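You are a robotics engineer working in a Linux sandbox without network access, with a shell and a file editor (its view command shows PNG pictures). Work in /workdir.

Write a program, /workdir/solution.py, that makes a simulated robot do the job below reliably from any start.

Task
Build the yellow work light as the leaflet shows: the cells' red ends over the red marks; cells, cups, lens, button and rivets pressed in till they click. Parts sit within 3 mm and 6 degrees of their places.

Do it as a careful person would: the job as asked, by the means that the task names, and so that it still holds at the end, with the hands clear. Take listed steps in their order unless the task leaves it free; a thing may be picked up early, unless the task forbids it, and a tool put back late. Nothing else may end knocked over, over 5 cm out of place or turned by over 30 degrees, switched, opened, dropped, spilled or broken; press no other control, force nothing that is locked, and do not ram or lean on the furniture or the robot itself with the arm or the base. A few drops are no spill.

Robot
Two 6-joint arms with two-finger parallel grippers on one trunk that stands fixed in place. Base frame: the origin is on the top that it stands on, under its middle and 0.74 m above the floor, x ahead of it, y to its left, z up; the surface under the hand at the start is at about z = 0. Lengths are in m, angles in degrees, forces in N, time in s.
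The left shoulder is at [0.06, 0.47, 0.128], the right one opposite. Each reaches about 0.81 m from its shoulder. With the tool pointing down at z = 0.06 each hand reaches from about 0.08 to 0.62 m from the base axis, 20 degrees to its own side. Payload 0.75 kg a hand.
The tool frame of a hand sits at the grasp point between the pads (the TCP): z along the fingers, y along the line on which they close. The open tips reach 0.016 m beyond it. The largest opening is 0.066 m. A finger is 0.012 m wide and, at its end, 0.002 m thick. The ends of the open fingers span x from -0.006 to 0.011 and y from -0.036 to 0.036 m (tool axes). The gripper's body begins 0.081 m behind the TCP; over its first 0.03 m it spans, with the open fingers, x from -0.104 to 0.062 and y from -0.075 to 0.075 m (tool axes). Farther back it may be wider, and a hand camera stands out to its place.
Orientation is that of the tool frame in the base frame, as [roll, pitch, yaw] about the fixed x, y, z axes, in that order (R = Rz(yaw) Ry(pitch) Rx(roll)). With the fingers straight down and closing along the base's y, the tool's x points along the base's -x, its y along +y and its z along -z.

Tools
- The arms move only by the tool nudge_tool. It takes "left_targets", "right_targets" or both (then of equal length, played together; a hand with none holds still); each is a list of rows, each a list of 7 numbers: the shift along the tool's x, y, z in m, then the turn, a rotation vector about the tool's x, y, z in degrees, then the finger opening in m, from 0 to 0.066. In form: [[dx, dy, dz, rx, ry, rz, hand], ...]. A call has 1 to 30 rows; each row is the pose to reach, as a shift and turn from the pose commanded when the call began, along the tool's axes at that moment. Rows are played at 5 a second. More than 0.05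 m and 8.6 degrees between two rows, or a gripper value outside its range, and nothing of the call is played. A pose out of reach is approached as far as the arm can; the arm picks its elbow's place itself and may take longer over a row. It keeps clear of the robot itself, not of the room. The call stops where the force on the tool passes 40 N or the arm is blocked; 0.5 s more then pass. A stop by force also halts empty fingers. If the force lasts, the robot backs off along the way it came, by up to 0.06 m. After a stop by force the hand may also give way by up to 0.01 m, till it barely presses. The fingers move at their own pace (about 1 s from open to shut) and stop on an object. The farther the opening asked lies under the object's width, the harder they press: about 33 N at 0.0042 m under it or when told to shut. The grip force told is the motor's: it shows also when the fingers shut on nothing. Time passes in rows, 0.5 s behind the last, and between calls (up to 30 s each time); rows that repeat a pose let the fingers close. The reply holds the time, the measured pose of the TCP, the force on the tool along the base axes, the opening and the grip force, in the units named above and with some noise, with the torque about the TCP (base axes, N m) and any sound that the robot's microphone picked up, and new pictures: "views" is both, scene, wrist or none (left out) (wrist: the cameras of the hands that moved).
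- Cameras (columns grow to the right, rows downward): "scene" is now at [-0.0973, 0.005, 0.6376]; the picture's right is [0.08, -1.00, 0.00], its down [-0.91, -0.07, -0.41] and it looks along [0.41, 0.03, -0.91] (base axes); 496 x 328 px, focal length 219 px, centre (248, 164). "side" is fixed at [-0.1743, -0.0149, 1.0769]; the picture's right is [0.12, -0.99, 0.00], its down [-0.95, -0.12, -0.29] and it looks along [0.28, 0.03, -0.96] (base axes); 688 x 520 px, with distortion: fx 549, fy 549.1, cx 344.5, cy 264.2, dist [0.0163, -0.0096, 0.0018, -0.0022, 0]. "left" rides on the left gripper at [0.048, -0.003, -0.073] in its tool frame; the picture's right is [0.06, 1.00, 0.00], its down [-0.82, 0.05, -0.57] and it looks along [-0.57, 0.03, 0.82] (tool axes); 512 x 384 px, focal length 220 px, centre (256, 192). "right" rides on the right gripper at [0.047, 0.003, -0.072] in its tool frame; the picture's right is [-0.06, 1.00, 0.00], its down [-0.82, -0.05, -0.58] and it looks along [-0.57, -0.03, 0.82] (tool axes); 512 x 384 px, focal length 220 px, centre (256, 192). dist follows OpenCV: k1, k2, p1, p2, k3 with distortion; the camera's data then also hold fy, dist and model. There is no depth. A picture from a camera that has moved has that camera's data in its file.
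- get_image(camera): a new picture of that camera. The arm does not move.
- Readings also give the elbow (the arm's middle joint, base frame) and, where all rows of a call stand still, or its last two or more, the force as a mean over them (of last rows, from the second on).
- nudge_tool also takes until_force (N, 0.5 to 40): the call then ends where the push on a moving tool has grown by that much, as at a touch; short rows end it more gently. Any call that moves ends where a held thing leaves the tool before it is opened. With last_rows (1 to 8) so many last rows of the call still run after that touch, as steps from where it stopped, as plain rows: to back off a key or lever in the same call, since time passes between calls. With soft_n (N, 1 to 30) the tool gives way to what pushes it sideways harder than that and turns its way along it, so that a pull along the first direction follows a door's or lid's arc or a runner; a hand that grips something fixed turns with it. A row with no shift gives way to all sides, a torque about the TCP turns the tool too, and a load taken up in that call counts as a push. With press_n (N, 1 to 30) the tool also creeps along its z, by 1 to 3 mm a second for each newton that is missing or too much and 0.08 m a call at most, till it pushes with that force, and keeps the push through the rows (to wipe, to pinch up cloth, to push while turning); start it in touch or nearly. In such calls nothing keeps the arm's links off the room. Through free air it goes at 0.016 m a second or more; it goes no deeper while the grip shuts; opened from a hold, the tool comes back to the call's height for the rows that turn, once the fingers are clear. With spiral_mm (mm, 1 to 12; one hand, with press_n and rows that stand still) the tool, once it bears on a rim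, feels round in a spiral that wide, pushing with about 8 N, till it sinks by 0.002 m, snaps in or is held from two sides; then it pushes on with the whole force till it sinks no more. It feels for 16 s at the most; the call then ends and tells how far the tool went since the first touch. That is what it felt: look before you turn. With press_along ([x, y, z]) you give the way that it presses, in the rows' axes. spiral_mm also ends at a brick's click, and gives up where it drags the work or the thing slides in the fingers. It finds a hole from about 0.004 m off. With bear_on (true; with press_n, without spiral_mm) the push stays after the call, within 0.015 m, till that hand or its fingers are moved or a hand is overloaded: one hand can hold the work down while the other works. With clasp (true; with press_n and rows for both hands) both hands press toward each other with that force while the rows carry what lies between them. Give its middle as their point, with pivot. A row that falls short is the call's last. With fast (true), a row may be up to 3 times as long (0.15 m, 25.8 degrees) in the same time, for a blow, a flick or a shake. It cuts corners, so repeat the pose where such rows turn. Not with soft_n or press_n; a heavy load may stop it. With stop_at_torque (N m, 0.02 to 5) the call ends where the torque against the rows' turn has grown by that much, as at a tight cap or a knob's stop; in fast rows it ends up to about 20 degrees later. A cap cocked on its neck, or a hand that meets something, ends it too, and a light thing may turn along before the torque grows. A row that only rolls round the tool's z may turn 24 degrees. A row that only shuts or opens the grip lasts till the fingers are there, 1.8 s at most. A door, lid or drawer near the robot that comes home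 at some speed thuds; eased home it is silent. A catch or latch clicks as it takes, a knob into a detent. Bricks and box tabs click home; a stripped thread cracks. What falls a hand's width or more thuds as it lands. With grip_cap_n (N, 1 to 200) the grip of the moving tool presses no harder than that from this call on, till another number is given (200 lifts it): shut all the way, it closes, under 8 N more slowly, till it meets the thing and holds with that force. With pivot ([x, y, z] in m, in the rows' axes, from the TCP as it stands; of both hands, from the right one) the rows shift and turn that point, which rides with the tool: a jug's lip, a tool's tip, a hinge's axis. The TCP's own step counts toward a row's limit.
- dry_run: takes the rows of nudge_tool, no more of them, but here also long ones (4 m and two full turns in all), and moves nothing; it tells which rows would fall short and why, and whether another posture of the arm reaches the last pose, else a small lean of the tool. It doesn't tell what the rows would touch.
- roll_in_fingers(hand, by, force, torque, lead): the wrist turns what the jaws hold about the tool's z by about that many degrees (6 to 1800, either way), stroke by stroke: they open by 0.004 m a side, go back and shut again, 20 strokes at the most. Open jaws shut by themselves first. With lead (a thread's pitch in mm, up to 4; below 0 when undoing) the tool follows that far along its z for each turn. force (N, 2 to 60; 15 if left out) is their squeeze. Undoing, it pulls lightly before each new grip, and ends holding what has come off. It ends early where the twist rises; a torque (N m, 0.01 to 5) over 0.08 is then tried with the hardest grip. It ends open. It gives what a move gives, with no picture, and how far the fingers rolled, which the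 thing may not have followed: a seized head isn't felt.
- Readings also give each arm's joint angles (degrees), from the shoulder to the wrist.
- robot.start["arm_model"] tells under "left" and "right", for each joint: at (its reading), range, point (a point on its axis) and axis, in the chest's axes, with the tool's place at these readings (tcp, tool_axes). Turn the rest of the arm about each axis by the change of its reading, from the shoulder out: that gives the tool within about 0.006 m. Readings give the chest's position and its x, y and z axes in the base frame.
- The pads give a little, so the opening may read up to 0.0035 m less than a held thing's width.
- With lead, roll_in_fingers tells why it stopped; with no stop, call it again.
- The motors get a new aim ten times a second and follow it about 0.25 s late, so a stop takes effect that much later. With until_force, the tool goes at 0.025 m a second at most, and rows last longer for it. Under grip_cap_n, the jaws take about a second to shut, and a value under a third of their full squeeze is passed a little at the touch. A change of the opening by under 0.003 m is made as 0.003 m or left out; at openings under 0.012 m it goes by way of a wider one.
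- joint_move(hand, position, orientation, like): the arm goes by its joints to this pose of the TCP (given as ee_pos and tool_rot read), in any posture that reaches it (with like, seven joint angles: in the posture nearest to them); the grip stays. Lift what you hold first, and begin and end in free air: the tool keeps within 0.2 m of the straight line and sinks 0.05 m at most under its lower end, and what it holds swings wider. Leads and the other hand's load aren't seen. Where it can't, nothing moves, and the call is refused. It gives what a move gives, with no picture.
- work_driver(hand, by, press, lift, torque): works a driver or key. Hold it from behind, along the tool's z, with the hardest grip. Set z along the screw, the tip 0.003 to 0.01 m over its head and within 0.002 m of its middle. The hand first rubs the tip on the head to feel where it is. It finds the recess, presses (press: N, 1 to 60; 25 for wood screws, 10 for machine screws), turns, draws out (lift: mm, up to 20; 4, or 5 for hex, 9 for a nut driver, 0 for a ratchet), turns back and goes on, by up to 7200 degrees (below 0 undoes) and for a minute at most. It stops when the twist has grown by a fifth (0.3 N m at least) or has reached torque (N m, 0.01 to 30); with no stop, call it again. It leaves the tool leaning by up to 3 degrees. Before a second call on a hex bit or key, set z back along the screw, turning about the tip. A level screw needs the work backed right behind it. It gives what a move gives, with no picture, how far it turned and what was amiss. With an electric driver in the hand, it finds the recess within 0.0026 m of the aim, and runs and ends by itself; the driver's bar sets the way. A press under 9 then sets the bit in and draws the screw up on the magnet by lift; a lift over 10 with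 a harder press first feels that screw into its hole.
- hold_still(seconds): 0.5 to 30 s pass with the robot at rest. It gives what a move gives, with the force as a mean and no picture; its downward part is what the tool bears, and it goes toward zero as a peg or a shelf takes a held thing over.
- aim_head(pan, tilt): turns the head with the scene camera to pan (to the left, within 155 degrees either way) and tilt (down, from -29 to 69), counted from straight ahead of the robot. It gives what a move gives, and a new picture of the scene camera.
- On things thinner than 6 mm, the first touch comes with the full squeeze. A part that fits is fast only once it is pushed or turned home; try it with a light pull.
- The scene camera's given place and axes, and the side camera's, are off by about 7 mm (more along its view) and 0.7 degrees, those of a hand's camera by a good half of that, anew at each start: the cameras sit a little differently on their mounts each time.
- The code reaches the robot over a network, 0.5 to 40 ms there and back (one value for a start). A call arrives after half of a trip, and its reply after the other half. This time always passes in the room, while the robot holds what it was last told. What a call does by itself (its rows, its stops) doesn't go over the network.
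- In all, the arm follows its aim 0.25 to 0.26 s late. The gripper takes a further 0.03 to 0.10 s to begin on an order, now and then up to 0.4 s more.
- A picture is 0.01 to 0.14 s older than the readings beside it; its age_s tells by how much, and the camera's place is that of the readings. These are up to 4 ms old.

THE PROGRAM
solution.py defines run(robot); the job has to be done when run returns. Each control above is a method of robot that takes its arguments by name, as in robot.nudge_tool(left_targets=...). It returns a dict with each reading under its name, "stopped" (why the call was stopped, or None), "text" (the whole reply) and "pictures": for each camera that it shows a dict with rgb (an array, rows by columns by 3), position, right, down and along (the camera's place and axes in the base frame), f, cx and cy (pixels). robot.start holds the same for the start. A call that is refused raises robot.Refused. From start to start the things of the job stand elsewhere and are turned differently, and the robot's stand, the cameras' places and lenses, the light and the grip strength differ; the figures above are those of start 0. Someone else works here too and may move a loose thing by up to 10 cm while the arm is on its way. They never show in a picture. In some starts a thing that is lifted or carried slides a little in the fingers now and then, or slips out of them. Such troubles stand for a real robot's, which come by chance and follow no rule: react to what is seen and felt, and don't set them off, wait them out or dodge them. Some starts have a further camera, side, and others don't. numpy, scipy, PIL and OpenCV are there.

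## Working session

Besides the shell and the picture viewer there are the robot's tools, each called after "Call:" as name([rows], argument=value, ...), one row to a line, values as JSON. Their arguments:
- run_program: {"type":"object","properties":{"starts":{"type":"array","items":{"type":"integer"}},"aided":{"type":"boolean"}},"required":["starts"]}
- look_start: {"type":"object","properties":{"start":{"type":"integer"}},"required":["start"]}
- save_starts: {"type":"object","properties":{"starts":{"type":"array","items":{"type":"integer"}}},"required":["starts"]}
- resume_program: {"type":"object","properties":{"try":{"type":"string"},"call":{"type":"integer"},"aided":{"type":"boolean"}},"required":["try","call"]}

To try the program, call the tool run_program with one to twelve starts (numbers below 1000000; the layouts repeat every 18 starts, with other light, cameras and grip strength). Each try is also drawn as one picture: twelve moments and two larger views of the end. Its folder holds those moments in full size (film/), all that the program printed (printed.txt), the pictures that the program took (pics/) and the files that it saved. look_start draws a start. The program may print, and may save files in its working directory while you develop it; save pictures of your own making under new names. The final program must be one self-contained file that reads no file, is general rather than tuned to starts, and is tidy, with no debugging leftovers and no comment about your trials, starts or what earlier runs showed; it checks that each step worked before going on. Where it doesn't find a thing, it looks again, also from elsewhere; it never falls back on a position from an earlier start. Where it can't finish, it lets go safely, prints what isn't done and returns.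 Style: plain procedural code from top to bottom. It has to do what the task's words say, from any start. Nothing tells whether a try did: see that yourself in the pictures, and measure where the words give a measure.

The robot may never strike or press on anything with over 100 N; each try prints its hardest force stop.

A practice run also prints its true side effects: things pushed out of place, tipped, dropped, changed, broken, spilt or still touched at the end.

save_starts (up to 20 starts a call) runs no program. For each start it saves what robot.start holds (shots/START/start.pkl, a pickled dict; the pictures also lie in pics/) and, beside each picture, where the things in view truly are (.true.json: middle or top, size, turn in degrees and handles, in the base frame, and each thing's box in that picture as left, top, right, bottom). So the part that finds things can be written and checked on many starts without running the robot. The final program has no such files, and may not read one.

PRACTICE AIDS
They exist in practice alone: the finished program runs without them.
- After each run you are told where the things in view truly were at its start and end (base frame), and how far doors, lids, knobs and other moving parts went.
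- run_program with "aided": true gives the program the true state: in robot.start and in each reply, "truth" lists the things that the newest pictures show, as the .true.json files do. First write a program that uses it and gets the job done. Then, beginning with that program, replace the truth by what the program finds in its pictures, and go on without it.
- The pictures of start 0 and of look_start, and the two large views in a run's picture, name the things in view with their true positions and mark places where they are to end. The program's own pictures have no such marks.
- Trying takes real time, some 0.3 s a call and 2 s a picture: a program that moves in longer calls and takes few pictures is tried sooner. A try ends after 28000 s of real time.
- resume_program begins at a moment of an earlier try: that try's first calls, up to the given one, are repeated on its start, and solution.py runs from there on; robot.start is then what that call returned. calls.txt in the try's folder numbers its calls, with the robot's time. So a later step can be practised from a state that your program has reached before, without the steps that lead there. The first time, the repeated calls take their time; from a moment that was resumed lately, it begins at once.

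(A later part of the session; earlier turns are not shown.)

```bash
cd /workdir && cat src/45_room.py src/47_moves.py src/50_survey.py
```

```text
# ---------------------------------------------------------------------------------------------
# Keeping clear of things
# ---------------------------------------------------------------------------------------------

FINGER = np.array([(x, y, 16.2 - depth) for depth in (0, 3, 6, 10, 14, 19, 25, 32, 40, 50, 62, 76)
                   for x in np.linspace(-1.5 - 0.36 * depth, 8.5 + 0.21 * depth, 3 + depth // 20)
                   for y in np.linspace(0.1 * depth, 1.6 + 0.42 * depth, 2 + depth // 30)])
BODY = np.array([(x, y, -81) for x in np.linspace(-104, 62, 11) for y in np.linspace(-75, 75, 10)]
                + [(x, y, -111) for x in (-104, -20, 62) for y in (-75, -25, 25, 75)]
                + [(x, y, z) for x, z in ((48, -72), (65, -60), (78, -79), (65, -100)) for y in (-24, -8, 8, 24)]
                + [(x, y, z) for x in (-45, 45) for y in (-45, 45) for z in (-160, -230)])

# The robot's mast and arm bases, and the table beyond the work area on the right.
FIXTURES = [shape([cone(0, 0, 0, 20, 55, 55, "black")] + [cone(-0.3 * z, 0, z, z + 30, 36, 36, "black") for z in range(0, 400, 30)], 50),
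            shape([box(-200, 900, -900, -570, 0, 120, "mat")], 500)]
FIXTURES += [shape([cone(x, y, 0, 25, 108, 108, "black"), cone(x, y, 25, 170, 65, 65, "black")], 50) for x, y, _ in SHOULDERS.values()]
LEAFLET, LEAFLET_LEAN = shape([box(0, 100, -212, 212, 0, 300, "white")], 500), turn(y=28)
WALL = shape([box(185, 300, -900, 900, 0, 900, "white")], 500)
ROUGH = 15


def hand_points(opening):
    return np.vstack([BODY] + [finger_points(FINGER, side, opening) for side in SIDES])


def skin(kind):
    solid = SHAPES[kind]
    return np.vstack([solid["edges"][::3, :3], np.linspace((0, 0, solid["low"][2]), (0, 0, solid["high"][2]), 5)])


def corners(solid, margin=0):
    low, high = solid["low"] - margin, solid["high"] + margin
    return np.array([(x, y, z) for x in (low[0], high[0]) for y in (low[1], high[1]) for z in (low[2], high[2])])


def obstacles(job, *left_out):
    """What is in the way: each shape, the pose that leads into its axes, and how far off it may be."""
    found = [(solid, np.eye(4), 0) for solid in FIXTURES]
    found += [(LEAFLET, inv(job["leaflet"] @ LEAFLET_LEAN), 8), (WALL, inv(job["leaflet"]), 8)]
    return found + [(shape_of(thing), inv(thing["pose"]), 0 if thing["sure"] else ROUGH) for thing in job["things"]
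                    if not any(thing is other for other in left_out)]


def shape_of(thing):
    return thing.get("shape") or SHAPES[thing["kind"]]


def distances(solid, points):
    """How far points lie outside a shape; below zero inside it."""
    x, y, z0, z1, r0, r1 = solid["cones"].T
    beside = np.hypot(points[:, :1] - x, points[:, 1:2] - y) - np.maximum(r0, r1)
    above = np.maximum(z0 - points[:, 2:], points[:, 2:] - z1)
    gaps = np.concatenate([np.dstack([beside, above, np.full_like(above, -99)]),
                           np.maximum(solid["boxes"][:, :3] - points[:, None], points[:, None] - solid["boxes"][:, 3:])], axis=1)
    return (np.linalg.norm(np.maximum(gaps, 0), axis=2) + np.minimum(gaps.max(axis=2), 0)).min(axis=1)


def clearance(things, points, enough):
    """The least gap between the points and the obstacles, up to `enough`."""
    least = enough
    for solid, into, doubt in things:
        local, reach = apply(into, points), max(least, 0) + doubt
        near = np.all((local > solid["low"] - reach) & (local < solid["high"] + reach), axis=1)
        if near.any():
            least = min(least, distances(solid, local[near]).min() - doubt)
    return least


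def ground_gaps(obstacle, points):
    """How far points lie from the ground that an obstacle takes up."""
    solid, into, _ = obstacle
    local = apply(into, points)
    if len(solid["cones"]) and not len(solid["boxes"]):
        return distances(solid, local.reshape(-1, 3)).reshape(points.shape[:-1])
    return np.linalg.norm(np.maximum(np.maximum(solid["low"] - local, local - solid["high"]), 0), axis=-1)


# ---------------------------------------------------------------------------------------------
# Moving the hands
# ---------------------------------------------------------------------------------------------

def raised(pose, height):
    return shift(z=height) @ pose


def moving_points(arm):
    points = hand_points(max(arm["opening"], arm["grip"]))
    return np.vstack([points, apply(arm["hold"], skin(arm["held"]["kind"]))]) if arm["held"] else points


def free_move(job, arm, aims):
    """Plays rows through free air, and keeps track of the aim that the motors have."""
    reply = play(job, arm, aims)
    if reply["stopped"]:
        raise Trouble(reply["stopped"])
    lag = arm["aim"] - arm["joints"] - LAG
    arm["aim"] = arm["joints"] + LAG + np.clip(lag, -SLACK - 0.5, SLACK + 0.5)
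    return reply


def within_reach(arm, pose):
    """Draws a pose toward the shoulder as far as it takes to keep the elbow bent."""
    inward = unit((SHOULDERS[arm["hand"]] - apply(pose, (0, 0, -WRIST_TO_TCP))) * (1, 1, 0))
    for _ in range(30):
        if joints_for(arm, pose)[2] > LOWEST[2] + 1:
            break
        pose = shift(*3 * inward) @ pose
    return pose


def route(arm, start, goal, points, level, bow):
    """Poses across the table, swung about the shoulder and bowed aside, with the lowest point above `level`."""
    ends = [within_reach(arm, raised(pose, max(0, level - apply(pose, points)[:, 2].min()))) for pose in (start, goal)]
    first, last = (joints_for(arm, pose) for pose in ends)
    lows = [apply(pose, points)[:, 2].min() for pose in ends]
    count = int(max((np.linalg.norm(goal[:3, 3] - start[:3, 3]) + np.linalg.norm(bow)) / 18, abs(last - first).max() / 10)) + 3
    poses = []
    for part in np.linspace(0, 1, count):
        pose = forward(arm["hand"], first + (last - first) * part + arm["offsets"])
        lift = np.interp(part, (0, 1), lows) - apply(pose, points)[:, 2].min()
        poses.append(within_reach(arm, shift(*np.multiply(bow, np.sin(np.pi * part)), lift) @ pose))
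    return poses


def find_route(job, arm, goal, margin):
    """The lowest clear way to above the goal, as aims for the joints, or None."""
    start, points, around = tool(arm), moving_points(arm), obstacles(job, arm["held"])
    margin = min([margin] + [clearance(around, apply(raised(pose, 150), points), margin + 1) - 1 for pose in (start, goal)])
    bows = [(0, 0)] + [(size * np.cos(a), size * np.sin(a)) for size in (50, 110) for a in np.arange(4) * np.pi / 2]
    for bow in bows:
        for level in (12, 30, 45, 58, 72, 100, 150) if bow == (0, 0) else (72, 130):
            poses = route(arm, start, raised(goal, 10), points, max(level, margin), bow)
            way = [joints_for(arm, within_reach(arm, raised(pose, 10))) + LAG for pose in poses]
            if all(in_range(q, -2) for q in way) and abs(np.diff(way, axis=0)).max() < 40 and clearance(
                    around, np.vstack([apply(pose, points) for pose in poses[1:-1]]), margin) >= margin:
                return way
    return None


def travel(job, arm, goal, margin=10, easing=0.3):
    """Goes up, across, and straight down to the goal."""
    way = find_route(job, arm, goal, margin)
    if way is None:
        raise Trouble("no clear way")
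    arm["trim"] = LAG
    descent = plumb_line(arm, forward(arm["hand"], way[-1] + arm["offsets"] - LAG), goal)
    free_move(job, arm, glide(arm["hand"], [arm["aim"], way[0]], 0.8) + glide(arm["hand"], way, 0.7)
              + glide(arm["hand"], [way[-1]] + descent[1:], easing))
    check_hold(arm)


def plumb_line(arm, top, goal):
    """Aims for coming straight down to the goal from the height of `top`."""
    height = top[2, 3] - goal[2, 3]
    return [joints_for(arm, within_reach(arm, raised(goal, z))) + arm["trim"] for z in np.linspace(height, 0, int(abs(height) / 10) + 2)]


def learn_trim(arm, gain):
    arm["trim"] = arm["trim"] + gain * (arm["aim"] - arm["joints"] - arm["trim"])


def align(job, arm, goal, point, tolerance):
    """Comes down onto a pose in free air, again and again, till a point of the tool is right over its place."""
    for attempt in range(5):
        miss = apply(tool(arm), point) - apply(goal, point)
        twist = np.linalg.norm(step_between(goal, tool(arm))[3:])
        overshot = attempt == 0 and forward(arm["hand"], arm["aim"] - arm["trim"])[2, 3] - forward(arm["hand"], arm["joints"])[2, 3] > 3
        learn_trim(arm, 0 if overshot else 1 if attempt == 0 else 0.7)
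        if not overshot and np.linalg.norm(miss[:2]) < tolerance * (1 + 0.25 * attempt) and twist < 0.5 + tolerance / 2 + 0.2 * attempt:
            break
        line = plumb_line(arm, raised(goal, 20), goal)
        free_move(job, arm, [line[0]] * 3 + [line[-1] + (line[0] - line[-1]) * part for part in (0.6, 0.3, 0.15, 0.05, 0)])


def lower(job, arm, goal, pace=0.2):
    """Goes straight on down to the goal, or as far as what lies below allows."""
    line = plumb_line(arm, tool(arm), goal)
    return play(job, arm, glide(arm["hand"], [arm["aim"]] + line[1:], 0.45, pace))


def rise(job, arm, height):
    """Goes straight up from where the tool is."""
    here = tool(arm)
    line = [joints_for(arm, within_reach(arm, raised(here, z))) + arm["trim"] for z in np.linspace(0, height + 8, int(height / 10) + 2)]
    return free_move(job, arm, glide(arm["hand"], [arm["aim"]] + line, 0.8, 0.6))


def set_grip(job, arm, opening):
    arm["grip"] = float(np.clip(opening, 0, 66))
    return play(job, arm, [arm["aim"]] * 2)


def check_hold(arm):
    if arm["held"] and abs(arm["opening"] + 1.5 - GRIPS[arm["held"]["kind"]]["width"]) > 4.5:
        raise Trouble("the %s is not in the fingers" % arm["held"]["kind"])


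def park(job, arm):
    home = shift(290, 1.06 * SHOULDERS[arm["hand"]][1], 260) @ turn(y=180)
    if np.linalg.norm(tool(arm)[:3, 3] - home[:3, 3]) > 40:
        travel(job, arm, home, easing=0.8)


# ---------------------------------------------------------------------------------------------
# Searching the whole table
# ---------------------------------------------------------------------------------------------

CELL, MAP_HEIGHT = 2.0, 8.0
MAP = np.stack(np.meshgrid(np.arange(-90, 690, CELL), np.arange(-560, 620, CELL), [MAP_HEIGHT], indexing="ij"), -1)[:, :, 0]

# What to look for, from large to small: length, width, the height at which it shows, and the
# least match that counts.
FOOTPRINTS = {
    "back": (210, 60, 10, 0.4), "front": (214, 70, 17, 0.35), "stand": (180, 80, 6, 0.4), "strip": (144, 48, 8, 0.4),
    "lens": (142, 37, 8, 0.3), "cell": (65, 18, 9, 0.3), "button": (17, 17, 9, 0.2), "switch": (36, 36, 6, 0.15),
    "cup": (31, 31, 11, 0.2), "rivet": (13, 13, 6, 0.12),
}


def ramp(values, low, high):
    return np.clip((values - low) / (high - low), 0, 1)


def hide(view, points):
    """Leaves out of a picture what lies within the outline of these points."""
    local = apply(inv(view["pose"]), points)
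    if local[:, 2].min() > 20:
        cv2.fillConvexPoly(view["open"], cv2.convexHull(np.int32(np.clip(project(view, local), -5000, 5000))), 0)


def table_maps(view):
    """The table as seen from straight above: where it is in sight, and how much each spot looks like each thing."""
    local = apply(inv(view["pose"]), MAP)
    pixels = project(view, local)
    sight = np.float32((local[..., 2] > 50) & (local[..., 2] < 5.5 * view["f"]) & (sample(view["open"], pixels) > 0.99))
    features = sample(view["features"], pixels)
    for spread in (0.09, 0.05):
        mat = sight * np.exp(-((features / np.float32([4 * spread, spread, spread])) ** 2).sum(axis=2))
        features -= cv2.blur(features * mat[..., None], (51, 51)) / (cv2.blur(mat, (51, 51))[..., None] + 0.01)
    bright, warm, green = features.transpose(2, 0, 1)
    coloured = np.maximum(ramp(warm, 0.35, 0.6), ramp(abs(green), 0.08, 0.18))
    other = np.maximum(np.maximum(ramp(warm, 0.025, 0.09), ramp(abs(bright - 0.05), 0.15, 0.4)), coloured)
    plain = other * (1 - coloured)
    square = np.ones((11, 11))
    seen = np.zeros_like(sight)
    bare = cv2.findNonZero(cv2.morphologyEx(np.uint8(sight * (other < 0.5)), cv2.MORPH_OPEN, square))
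    if bare is not None:
        cv2.fillConvexPoly(seen, cv2.convexHull(bare), 1)
    seen = cv2.erode(seen, np.ones((5, 5))) * sight
    maps = {
        "leaflet": other * sight, "mat": (1 - other) * sight,
        "back": ramp(warm, 0.4, 0.7),
        "front": ramp(-bright, 0.35, 0.6),
        "stand": plain * ramp(-bright, -0.2, -0.05) * ramp(bright, -0.7, -0.5),
        "strip": plain * ramp(bright + warm, -0.1, 0.7),
        "lens": plain * ramp(bright, -0.1, 0.02),
        "cell": np.maximum(ramp(green, 0.08, 0.2) * ramp(bright, -0.7, -0.5), ramp(warm, 0.4, 0.7) * ramp(-green, 0.05, 0.15)),
        "button": ramp(warm, 0.35, 1.0),
        "switch": np.maximum(ramp(green, 0.05, 0.15), ramp(-bright, 0.3, 0.6)),
        "cup": plain * ramp(cv2.morphologyEx(bright, cv2.MORPH_GRADIENT, square), 0.1, 0.5),
        "rivet": (1 - coloured) * ramp(warm, 0.0, 0.08) * ramp(cv2.morphologyEx(bright, cv2.MORPH_TOPHAT, square), 0.03, 0.3) * ramp(bright, -0.05, 0.15),
    }
    return seen, {kind: np.float32(image) for kind, image in maps.items()}


def patch(along, across, length, width):
    """Which spots lie on a footprint: a round one if it is as long as wide."""
    if length == width:
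        return np.float32(np.hypot(along, across) <= length / 2)
    return np.float32((abs(along) <= length / 2) & (abs(across) <= width / 2))


def best_match(images, kernels):
    """The best place on the map for one kernel to each image; the kernels are keyed by their heading."""
    best = (-np.inf, None, None)
    for yaw, pair in kernels.items():
        scores = sum(cv2.filter2D(image, -1, kernel, borderType=cv2.BORDER_CONSTANT) for image, kernel in zip(images, pair))
        if scores.max() > best[0]:
            best = (scores.max(), MAP.reshape(-1, 3)[scores.argmax()], yaw)
    return best


def kernel_axes(size, yaw):
    x, y = np.meshgrid(*[np.arange(-(size // 4), size // 4 + 1) * CELL] * 2, indexing="ij")
    return x * np.cos(yaw * RAD) + y * np.sin(yaw * RAD), y * np.cos(yaw * RAD) - x * np.sin(yaw * RAD)


def on_level(view, point, height):
    """The point of that height which the camera sees in line with this one."""
    eye = view["pose"][:3, 3]
    return eye + (point - eye) * (height - eye[2]) / (point[2] - eye[2])


def find_leaflet(view):
    """The middle of the leaflet's foot, with x pointing away from the robot."""
    _, maps = table_maps(view)
    kernels = {}
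    for yaw in np.arange(-15, 15.1, 1.5):
        along, across = kernel_axes(500, yaw)
        sheet, before = patch(along - 6, across, 12, 420), patch(along + 6, across, 12, 420)
        beside = patch(along - 6, abs(across) - 226, 12, 26)
        kernels[yaw] = (sheet / sheet.sum(), 0.7 * before / before.sum() + 0.3 * beside / beside.sum())
    score, point, yaw = best_match((maps["leaflet"], maps["mat"]), kernels)
    return flat(*on_level(view, point, 0)[:2], yaw) if score > 1.35 else None


def find_things(view, wanted, refuted):
    """The kinds and rough places of up to so many things of each kind, except where they proved not to be."""
    seen, maps = table_maps(view)
    free, stand, found = seen.copy(), np.zeros_like(seen), []
    for kind, point in refuted:
        maps[kind] *= np.linalg.norm(MAP[..., :2] - point, axis=2) > 22
    for kind, (length, width, height, least) in FOOTPRINTS.items():
        kernels = {}
        for yaw in range(0, 180, 6) if length > width else (0,):
            along, across = kernel_axes(length + 40, yaw)
            inside = patch(along, across, length, width)
            ring = patch(along, across, length + 20, width + 20) - patch(along, across, length + 4, width + 4)
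            kernels[yaw] = (inside / inside.sum(), -0.7 * ring / ring.sum())
        for _ in range(wanted[kind]):
            usable = free if kind in ("cell", "button", "switch", "rivet") else free * (1 - stand)
            score, point, yaw = best_match((maps[kind] * usable, np.maximum(maps[kind] * usable, 0.4 * (1 - seen))), kernels)
            if score < least:
                break
            found.append({"kind": kind, "pose": flat(*on_level(view, point, height)[:2], yaw) @ lying(kind), "sure": False})
            along, across, _ = apply(inv(flat(*point[:2], yaw)), MAP).transpose(2, 0, 1)
            cover = patch(along, across, length + 12, width + 12)
            if kind in ("back", "front"):
                beyond = patch(along, across, length + 70, width + 12) * cv2.dilate(np.float32(maps[kind] > 0.5), np.ones((5, 5)))
                cover = np.maximum(cover, beyond)
            stand, free = (cover, free) if kind == "stand" else (stand, free * (1 - cover))
    return found


def cube(middle, *half):
    return middle + np.array([(i, j, k) for i in SIDES for j in SIDES for k in SIDES]) * half


def hide_room(job, view):
    """Leaves out of a picture the leaflet, the wall and the robot."""
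    hide(view, apply(job["leaflet"], [(x, 214 * side, z) for x, z in ((-3, 0), (150, 270), (195, 0)) for side in SIDES]))
    for y in range(-750, 750, 150):
        hide(view, apply(job["leaflet"], cube((290, y + 75, 0), 105, 76, 0)))
    hide(view, np.vstack([cube((0, 0, 5), 55, 55, 5), cube((-150, 0, 400), 25, 25, 1)]))
    for hand, arm in job["arms"].items():
        shoulder, wrist, a = SHOULDERS[hand], apply(tool(arm), (0, 0, -WRIST_TO_TCP)), np.arange(0, 360, 30) * RAD
        foot = [np.c_[shoulder[0] + 108 * np.cos(a), shoulder[1] + 108 * np.sin(a), z + 0 * a] for z in (0, 20)]
        hide(view, np.vstack(foot + [cube(shoulder, 35), cube(shoulder - (120, 0, 90), 45)]))
        hide(view, np.vstack([cube(shoulder, 30), cube(arm["elbow"], 30)]))
        hide(view, np.vstack([cube(wrist, 40), cube(arm["elbow"], 40)]))
        hide(view, apply(tool(arm), cube((-20, 0, -90), 85, 80, 110)))


def take_stock(job, view):
    """Adds to the known things those missing ones that a picture shows."""
    hide_room(job, view)
    for thing in job["things"]:
        if thing["kind"] != "stand":
            hide(view, apply(thing["pose"], corners(shape_of(thing), 8)))
    wanted = {kind: count - len(things_of(job, kind)) for kind, count in job["left"].items()}
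    job["things"] += find_things(view, wanted, job["refuted"])


def things_of(job, kind):
    return [thing for thing in job["things"] if thing["kind"] == kind]


def scene_view(job, pan, tilt):
    picture = take_readings(job, job["robot"].aim_head(pan=pan, tilt=tilt))["pictures"]["scene"]
    return make_view(picture, shift(*job["bias"]) @ given_pose(picture))


def survey(job, kind):
    """Looks the table over with the head's camera, turning it till a thing of this kind is known."""
    for arm in job["arms"].values():
        park(job, arm)
    for pan, tilt in ((0, 66), (20, 60), (-20, 60), (45, 62), (-45, 62), (0, 52)):
        view = scene_view(job, pan, tilt)
        if not job["leaflet seen"]:
            leaflet = find_leaflet(view)
            if leaflet is None:
                continue
            job["leaflet"], job["leaflet seen"] = leaflet, True
        take_stock(job, view)
        if things_of(job, kind):
            return
```

```bash
cd /workdir && cat src/60_look.py src/70_plan.py
```

```text
# ---------------------------------------------------------------------------------------------
# Close looks with a hand's camera
# ---------------------------------------------------------------------------------------------

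REACHES = (6, 4, 3, 2.5, 2, 2)
ROUND = ("cup", "button")


def nominal_mount(hand):
    side = np.sign(SHOULDERS[hand][1])
    right, along = unit(np.array([0.0595 * side, 0.998, 0])), unit(np.array([-0.574, 0.0343 * side, 0.818]))
    mount = shift(47.5, -3 * side, -72.5)
    mount[:3, :3] = Rotation.from_matrix(np.array([right, np.cross(along, right), along]).T).as_matrix()
    return mount


def look(job, arm):
    picture = play(job, arm, [arm["aim"]], views="wrist")["pictures"][arm["hand"]]
    view = make_view(picture, tool(arm) @ arm["mount"])
    hide_fingers(view, arm["mount"], arm["opening"])
    if arm["held"]:
        arm["held"]["pose"] = tool(arm) @ arm["hold"]
    return dict(view, picture=picture)


def neighbours(job, thing):
    return [(shape_of(other), other["pose"]) for other in job["things"] if other is not thing and other["sure"]
            and np.linalg.norm(other["pose"][:2, 3] - thing["pose"][:2, 3]) < 45 + reach_of(other) + reach_of(thing)]


def reach_of(thing):
    return FOOTPRINTS[thing["kind"]][0] / 2


def resting(job, kind, pose):
    """The belief that a thing rests on the table, or on the stand, about where the pose puts it."""
    foot = pose @ inv(lying(kind))
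    gap = min([np.linalg.norm(np.maximum(abs(apply(inv(stand["pose"]), foot[:3, 3])[:2]) - (90, 40), 0))
               for stand in things_of(job, "stand") if kind != "stand"], default=99)
    leaning = kind == "cell" and gap < 33
    level = flat(foot[0, 3], foot[1, 3], heading(foot[:, 0]), 6 if gap == 0 else 2 * leaning)
    return belief(level @ lying(kind), (20, 20, 2.5 if gap < 10 or leaning else 1, 0.5, 8 if leaning else 0.5, 15), level)


def search_turns(thing):
    kind = thing["kind"]
    if kind in ROUND:
        return (0,)
    if kind in ("switch", "rivet"):
        return range(0, FITS[kind]["spin"] if kind == "switch" else 360, 15)
    return [flip + yaw for flip in (0, 180)[:2 - (kind == "lens")] for yaw in (0, -4, 4, -8, 8)]


def best_fit(job, view, thing, radius, turns):
    """Seeks a thing within `radius` of where it is thought to be, turned by any of `turns`."""
    kind, solid, others = thing["kind"], shape_of(thing), neighbours(job, thing)
    view = dict(view, open=view["open"].copy())
    for twin in things_of(job, kind):
        if twin is not thing and twin["sure"] and not thing["sure"]:
            hide(view, apply(twin["pose"], skin(kind)))
    pixels = int(radius * view["f"] / np.linalg.norm(thing["pose"][:3, 3] - view["pose"][:3, 3])) + 2
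    starts = [slide(view, solid, footing(thing) @ turn(z=yaw) @ lying(kind), pixels, others) for yaw in turns]
    fits = [refine(view, solid, pose, resting(job, kind, pose), others, REACHES)
            for _, pose in sorted(starts, key=lambda start: -start[0])[:3]]
    return max(fits, key=lambda fit: fit["score"] * np.sqrt(fit["count"]))


def locate(job, view, thing, wide=False):
    """Sets a thing's pose from a picture, and tells whether it was found there."""
    wide = wide or not thing["sure"]
    fit = best_fit(job, view, thing, 28 if wide else 6, search_turns(thing) if wide else (0,))
    found = fit["score"] > 0.45 and fit["count"] > 9
    if found:
        thing.update(pose=fit["pose"], sure=True)
    return found


def in_sight(view, thing):
    """The share of a thing that lies in the open part of a picture."""
    local = apply(inv(view["pose"]) @ thing["pose"], skin(thing["kind"]))
    return np.mean(sample(view["open"], project(view, local)) * (local[:, 2] > 30) * (np.linalg.norm(local, axis=1) < 330))


def locate_around(job, view, point):
    """Finds the things near a point that are known only roughly."""
    for thing in sorted(job["things"], key=lambda thing: -reach_of(thing)):
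        near = np.linalg.norm(thing["pose"][:2, 3] - point[:2]) < 130 + reach_of(thing)
        if near and not thing["sure"] and in_sight(view, thing) > (0.5 if reach_of(thing) > 50 else 0.9):
            locate(job, view, thing)


def viewpoints(job, arm, point, distance, leans, margin=12):
    """The clear poses from which the camera sees a point from above, with their joint angles and leans."""
    points, around, found = moving_points(arm), obstacles(job, arm["held"]), []
    for lean, roll in leans:
        for yaw in range(0, 360, 30):
            pose = shift(*point) @ turn(z=yaw) @ turn(y=180 - lean) @ turn(x=roll) @ shift(0.14 * distance - 47.5, 0, 72.5 - distance)
            q, swept = joints_for(arm, pose), apply(pose, points)
            if in_range(q, 5) and swept[:, 2].min() > 30 + margin and clearance(around, swept, margin) >= margin:
                found.append((pose, q, np.hypot(lean, roll)))
    return found


def look_at(job, arm, thing, distance=165, margin=12):
    """Takes a picture of a thing, a long one lying across it."""
    def cost(choice):
        pose, q, lean = choice
        lengthwise = abs(pose[:3, 0] @ footing(thing)[:3, 0]) * (reach_of(thing) > 30)
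        return lean / 12 + abs(q - arm["joints"])[3:].max() / 150 + abs(q[5]) / 150 + 3 * lengthwise ** 2

    for leans in (((0, 0), (15, 0), (0, -15), (0, 15)), ((30, 0), (15, -25), (15, 25), (-15, 0), (42, 0))):
        for farther in (0, 45):
            choices = viewpoints(job, arm, footing(thing)[:3, 3], distance + farther, leans, margin)
            if choices:
                travel(job, arm, min(choices, key=cost)[0], margin, 0.7)
                return look(job, arm)
    raise Trouble("the %s cannot be looked at" % thing["kind"])


def nearer_arm(job, thing):
    return min(job["arms"].values(), key=lambda arm: np.linalg.norm(SHOULDERS[arm["hand"]] - thing["pose"][:3, 3]))


def take_turn(job, arm):
    for other in job["arms"].values():
        if other is not arm:
            park(job, other)


def forget(job, thing):
    job["things"] = [other for other in job["things"] if other is not thing]


def inspect(job, arm, thing):
    """Looks closely at a loose thing and at what lies round it. One that is not there is forgotten."""
    take_turn(job, arm)
    for distance in (165, 215):
        view = look_at(job, arm, thing, distance + reach_of(thing) / 5)
        found = locate(job, view, thing, wide=True)
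        locate_around(job, view, thing["pose"][:3, 3])
        if found:
            return True
    forget(job, thing)
    job["refuted"].append((thing["kind"], footing(thing)[:2, 3]))
    return False


def find_hold(job, arm, view):
    """Measures how the part sits in the fingers."""
    thing, prior = arm["held"], belief(tool(arm) @ arm["hold"], (2, 0.25, 1.5, 0.5, 2, 0.5), tool(arm))
    thing["pose"] = prior[0]
    others = neighbours(job, thing)
    fits = [refine(view, shape_of(thing), thing["pose"], prior, others, reaches) for reaches in (REACHES, (12, 8) + REACHES)]
    fit = max(fits, key=lambda fit: fit["score"])
    if fit["score"] > 0.4:
        thing["pose"], arm["hold"] = fit["pose"], inv(tool(arm)) @ fit["pose"]
    return fit["score"] > 0.4


# ---------------------------------------------------------------------------------------------
# Learning where an arm truly is, from pictures of the light's back
# ---------------------------------------------------------------------------------------------

def solve_arm(arm, sightings, place, spread):
    """The joints' offsets and the camera's seat that explain the sightings, and the back's place with them."""
    def mounted(x):
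        return stepped(TIP, x[9:]) @ inv(TIP) @ arm["first mount"]

    def misses(x):
        eye, back = mounted(x), flat(*(place + x[:3]))
        return np.concatenate([weights @ step_between(seen, inv(forward(arm["hand"], q + x[3:9]) @ eye) @ back)
                               for q, seen, weights in sightings] + [x / spreads])

    spreads = np.r_[spread, spread, spread / 3, 1, 1.5, 1.5, 3, 3, 3, 0.2, 0.2, 0.4, 0.5, 0.5, 0.3]
    x = least_squares(misses, least_squares(misses, np.zeros(15), method="lm").x, loss="soft_l1", f_scale=2, x_scale="jac", max_nfev=15).x
    arm["offsets"], arm["mount"] = x[3:9], mounted(x)
    return flat(*(place + x[:3])), np.sqrt(np.mean(misses(x) ** 2))


def sight_back(job, arm, view, radius, turns, heights):
    """The back's pose in a picture, without trusting the arm: as a pose, and as a sighting for solve_arm."""
    back = job["back"]
    starts = [slide(view, shape_of(back), raised(back["pose"], z) @ turn(z=yaw), radius) for yaw in turns for z in heights]
    fits = [refine(view, shape_of(back), pose, belief(pose, (30, 30, 30, 10, 10, 10)), reaches=(9, 7, 6) + REACHES)
            for _, pose in sorted(starts, key=lambda start: -start[0])[:4]]
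    fit = max(fits, key=lambda fit: fit["score"] * np.sqrt(fit["count"]))
    if fit["score"] < 0.5 or fit["count"] < 40:
        return None, None
    noise = 0.3 * np.linalg.inv(fit["certainty"] + 1e-4 * np.eye(6)) + np.diag([0.2, 0.2, 0.2, 0.05, 0.05, 0.05]) ** 2
    return fit["pose"], (arm["joints"], inv(view["pose"]) @ fit["pose"], np.linalg.inv(np.linalg.cholesky(noise)))


def spread_out(choices, count):
    """So many viewpoints whose wrists differ most, in the order of the hand's turn."""
    wrists = np.array([q[3:] * (1, 1.5, 0.35) for _, q, _ in choices])
    chosen = [int(np.linalg.norm(wrists - wrists.mean(axis=0), axis=1).argmax())]
    while len(chosen) < min(count, len(choices)):
        chosen.append(int(np.linalg.norm(wrists[:, None] - wrists[chosen], axis=2).min(axis=1).argmax()))
    return sorted((choices[number] for number in chosen), key=lambda choice: choice[1][5])


def calibrate(job, arm):
    back = job["back"]
    take_turn(job, arm)
    view = look_at(job, arm, back, 215, 30)
    if "first mount" not in arm:
        score, arm["mount"] = fit_mount(view["picture"], arm["mount"], arm["opening"])
        arm["first mount"] = arm["mount"]
        view = look(job, arm)
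    pose, sighting = sight_back(job, arm, view, 64, [flip + yaw for flip in (0, 180) for yaw in (-8, -4, 0, 4, 8)], (-12, 0, 12))
    if pose is None:
        return False
    known, spread = (back["pose"], 3) if back["sure"] else (pose, 100)
    place, sightings = np.r_[known[:2, 3], heading(known[:, 0])], [sighting]
    back["pose"], _ = solve_arm(arm, sightings, place, spread)
    leans = ((0, 0), (22, 0), (-12, 0), (8, -20), (8, 20))
    for goal, _, _ in spread_out(viewpoints(job, arm, raised(back["pose"], 15)[:3, 3], 175, leans, 18), 6):
        travel(job, arm, goal, 15, 0.6)
        pose, sighting = sight_back(job, arm, look(job, arm), 36, (-3, 0, 3), (0,))
        if pose is not None:
            sightings.append(sighting)
            back["pose"], misfit = solve_arm(arm, sightings, place, spread)
    back["sure"] = arm["known"] = len(sightings) >= 4 and misfit < 2.5
    return arm["known"]


# ---------------------------------------------------------------------------------------------
# Choosing grips and places
# ---------------------------------------------------------------------------------------------

def grasps(kind):
    """The tool's poses in a part's axes that grip it, each with its cost."""
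    grip = GRIPS[kind]
    for lean in (0, 10, -10, 20, -20, 30, -30) + ((39, 45) if kind == "rivet" else ()):
        sine = np.sin(lean * RAD)
        for along in grip["alongs"]:
            tip = shift(along + (grip["contact"] - grip["low"]) * sine, 0, grip["low"] + 5 * abs(sine))
            for spin in range(0, 360, grip["spin"]):
                yield abs(lean) / 8 + abs(along) / 15, inv(lying(kind)) @ turn(z=spin) @ tip @ turn(y=180 - lean) @ inv(TIP)


def pose_cost(arm, pose, opening, around, headroom):
    """How ill a pose suits an arm: infinite if it is out of reach or the hand would strike something."""
    q = joints_for(arm, pose)
    if not in_range(q, 4) or not in_range(joints_for(arm, raised(pose, headroom)), 1):
        return np.inf
    points = apply(pose, hand_points(opening))
    gap = min(clearance(around, points, 7), points[:len(BODY), 2].min() - 3)
    return (7 - gap) ** 2 / 5 + max(0, 48 - q[2]) / 8 + max(0, 30 - q[4]) / 8 + abs(q[5]) / 200 if gap > -1 else np.inf


def plan(job, thing, pose, targets):
    """The best arm, grasp, opening and target for bringing a part from a pose to one of the targets."""
    width, around = GRIPS[thing["kind"]]["width"], obstacles(job, thing)
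    best = {"cost": np.inf}
    for arm in (arm for arm in job["arms"].values() if arm["known"]):
        for cost, grasp in grasps(thing["kind"]):
            if cost >= best["cost"]:
                continue
            extra, opening = min((pose_cost(arm, pose @ grasp, width + room, around, 70) + (11 - room) / 4, min(width + room, 66))
                                 for room in (11, 6))
            for target in targets if cost + extra < best["cost"] else ():
                camera = apply(target @ grasp, (60, 0, 0)) - job["back"]["pose"][:3, 3]
                total = cost + extra + min(np.linalg.norm(camera[:2]), 160) / 80
                total += pose_cost(arm, target @ grasp, width + 6, around, 45) if total < best["cost"] else 0
                if total < best["cost"]:
                    best = {"cost": total, "arm": arm, "grasp": grasp, "opening": opening, "target": target}
    return best


def seats(job, kind, seat):
    """The equal poses at which the fingers can leave a part in its seat."""
    above = job["back"]["pose"] @ raised(seat, FITS[kind]["release"])
    return [above @ turn(z=spin) for spin in range(0, 360, FITS[kind]["spin"])]


def spines(places, length):
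    """Points along the middle of a footprint, for rows of x, y and heading."""
    along = np.linspace(-length / 2, length / 2, int(length / 25) + 2)
    x, y, yaw = places.T[..., None]
    return np.dstack([x + along * np.cos(yaw * RAD), y + along * np.sin(yaw * RAD), 4 + 0 * x * along])


def from_shoulder(hand, points):
    return np.linalg.norm(points[..., :2] - SHOULDERS[hand][:2], axis=-1)


def grid(xs, ys, yaws):
    return np.stack(np.meshgrid(xs, ys, yaws), axis=-1).reshape(-1, 3).astype(float)


def choose_site(job):
    """Where to build the light so that the fewest parts have to be handled twice, and what lies in the way there."""
    back = job["back"]
    places = np.vstack([np.r_[back["pose"][:2, 3], heading(back["pose"][:, 0])],
                        grid(range(154, 400, 12), range(-156, 157, 12), range(0, 180, 15))])
    middle, ends = spines(places, 170), spines(places, 192)[:, (0, -1)]
    far = {hand: from_shoulder(hand, ends).max(axis=1) for hand in SHOULDERS}
    cost = 1.2 * (np.arange(len(places)) > 0) + np.maximum(np.minimum(*far.values()) - 480, 0) / 100
    cost += 100 * (np.maximum(*far.values()) > 690) + 100 * (np.minimum(*far.values()) > 560)
    cost[1:] += 100 * (from_shoulder(nearer_arm(job, back)["hand"], places[1:]) > 545)
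    fixed = obstacles(job, *job["things"])
    for obstacle, room in zip(fixed, (110, 60, 80, 80, 75, 60)):
        cost += np.maximum(room - ground_gaps(obstacle, middle).min(axis=1), 0) / 5
    gaps = []
    for thing in (thing for thing in job["things"] if thing is not back):
        gap = ground_gaps((shape_of(thing), inv(thing["pose"]), 0), middle).min(axis=1) - 30
        gap[0] = 99
        gaps.append((thing, gap))
        cost += (100 if thing["kind"] == "stand" else 1.1) * (gap < 14) + 0.3 * ramp(-gap, -30, -14)
        if thing["kind"] != "stand":
            cost += np.min([np.maximum(ramp(far[hand], 552, 580), ramp(from_shoulder(hand, thing["pose"][:3, 3]), 560, 600))
                            for hand in SHOULDERS], axis=0)
    best = cost.argmin()
    return flat(*places[best]), sorted(((gap[best], thing) for thing, gap in gaps if gap[best] < 40), key=lambda pair: pair[0])


def free_spots(job, thing, site):
    """Poses on the bare table, clear of the site, that suit a part which is to go there."""
    kind = thing["kind"]
    length, width = FOOTPRINTS[kind][:2]
    places = grid(range(110, 440, 20), range(-400, 401, 20), (0,) if kind in ROUND else range(0, 360, 30))
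    middle = spines(places, length - width)
    around = obstacles(job, thing) + [(SHAPES["back"], inv(site), 10)]
    gap = np.min([ground_gaps(obstacle, middle).min(axis=1) - obstacle[2] for obstacle in around], axis=0) - width / 2
    near = min(SHOULDERS, key=lambda hand: from_shoulder(hand, site[:3, 3]))
    serving = [hand for hand in SHOULDERS if hand == near or from_shoulder(hand, spines(np.array(
        [np.r_[site[:2, 3], heading(site[:, 0])]]), 192)).max() < 560]
    reach = np.min([from_shoulder(hand, places) for hand in serving], axis=0)
    fetch = from_shoulder(nearer_arm(job, thing)["hand"], places)
    cost = (np.maximum(50 - gap, 0) / 10 + np.maximum(abs(reach - 400) - 90, 0) / 15 + np.maximum(fetch - 520, 0) / 15
            + np.linalg.norm(places[:, :2] - footing(thing)[:2, 3], axis=1) / 150)
    while True:
        best = np.where(gap > 12, cost, np.inf).argmin()
        if gap[best] <= 12:
            return
        here = np.linalg.norm(places[:, :2] - places[best, :2], axis=1)
        yield [flat(*place) @ lying(kind) for place in places[(here < 1) & (gap > max(12, min(gap[best], 50) - 10))]]
        gap[here < 45] = 0


def plan_aside(job, thing, site, then=None):
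    """A plan for laying a part on a free spot, from which it can go to one of the poses `then`."""
    for _, spots in zip(range(10), free_spots(job, thing, site)):
        if then:
            onward = np.array([plan(job, thing, spot, then)["cost"] for spot in spots])
            spots = [spot for spot, cost in zip(spots, onward) if cost < min(onward.min() + 1.5, 16)]
        elif thing["kind"] not in ROUND:
            spots = sorted(spots, key=lambda spot: np.linalg.norm(step_between(thing["pose"], spot)[3:]))[:5]
        choice = plan(job, thing, thing["pose"], [spot @ turn(z=spin) for spot in spots
                                                  for spin in (range(0, 360, 45) if thing["kind"] in ROUND else (0,))])
        if choice["cost"] < np.inf:
            return choice
    return None
```

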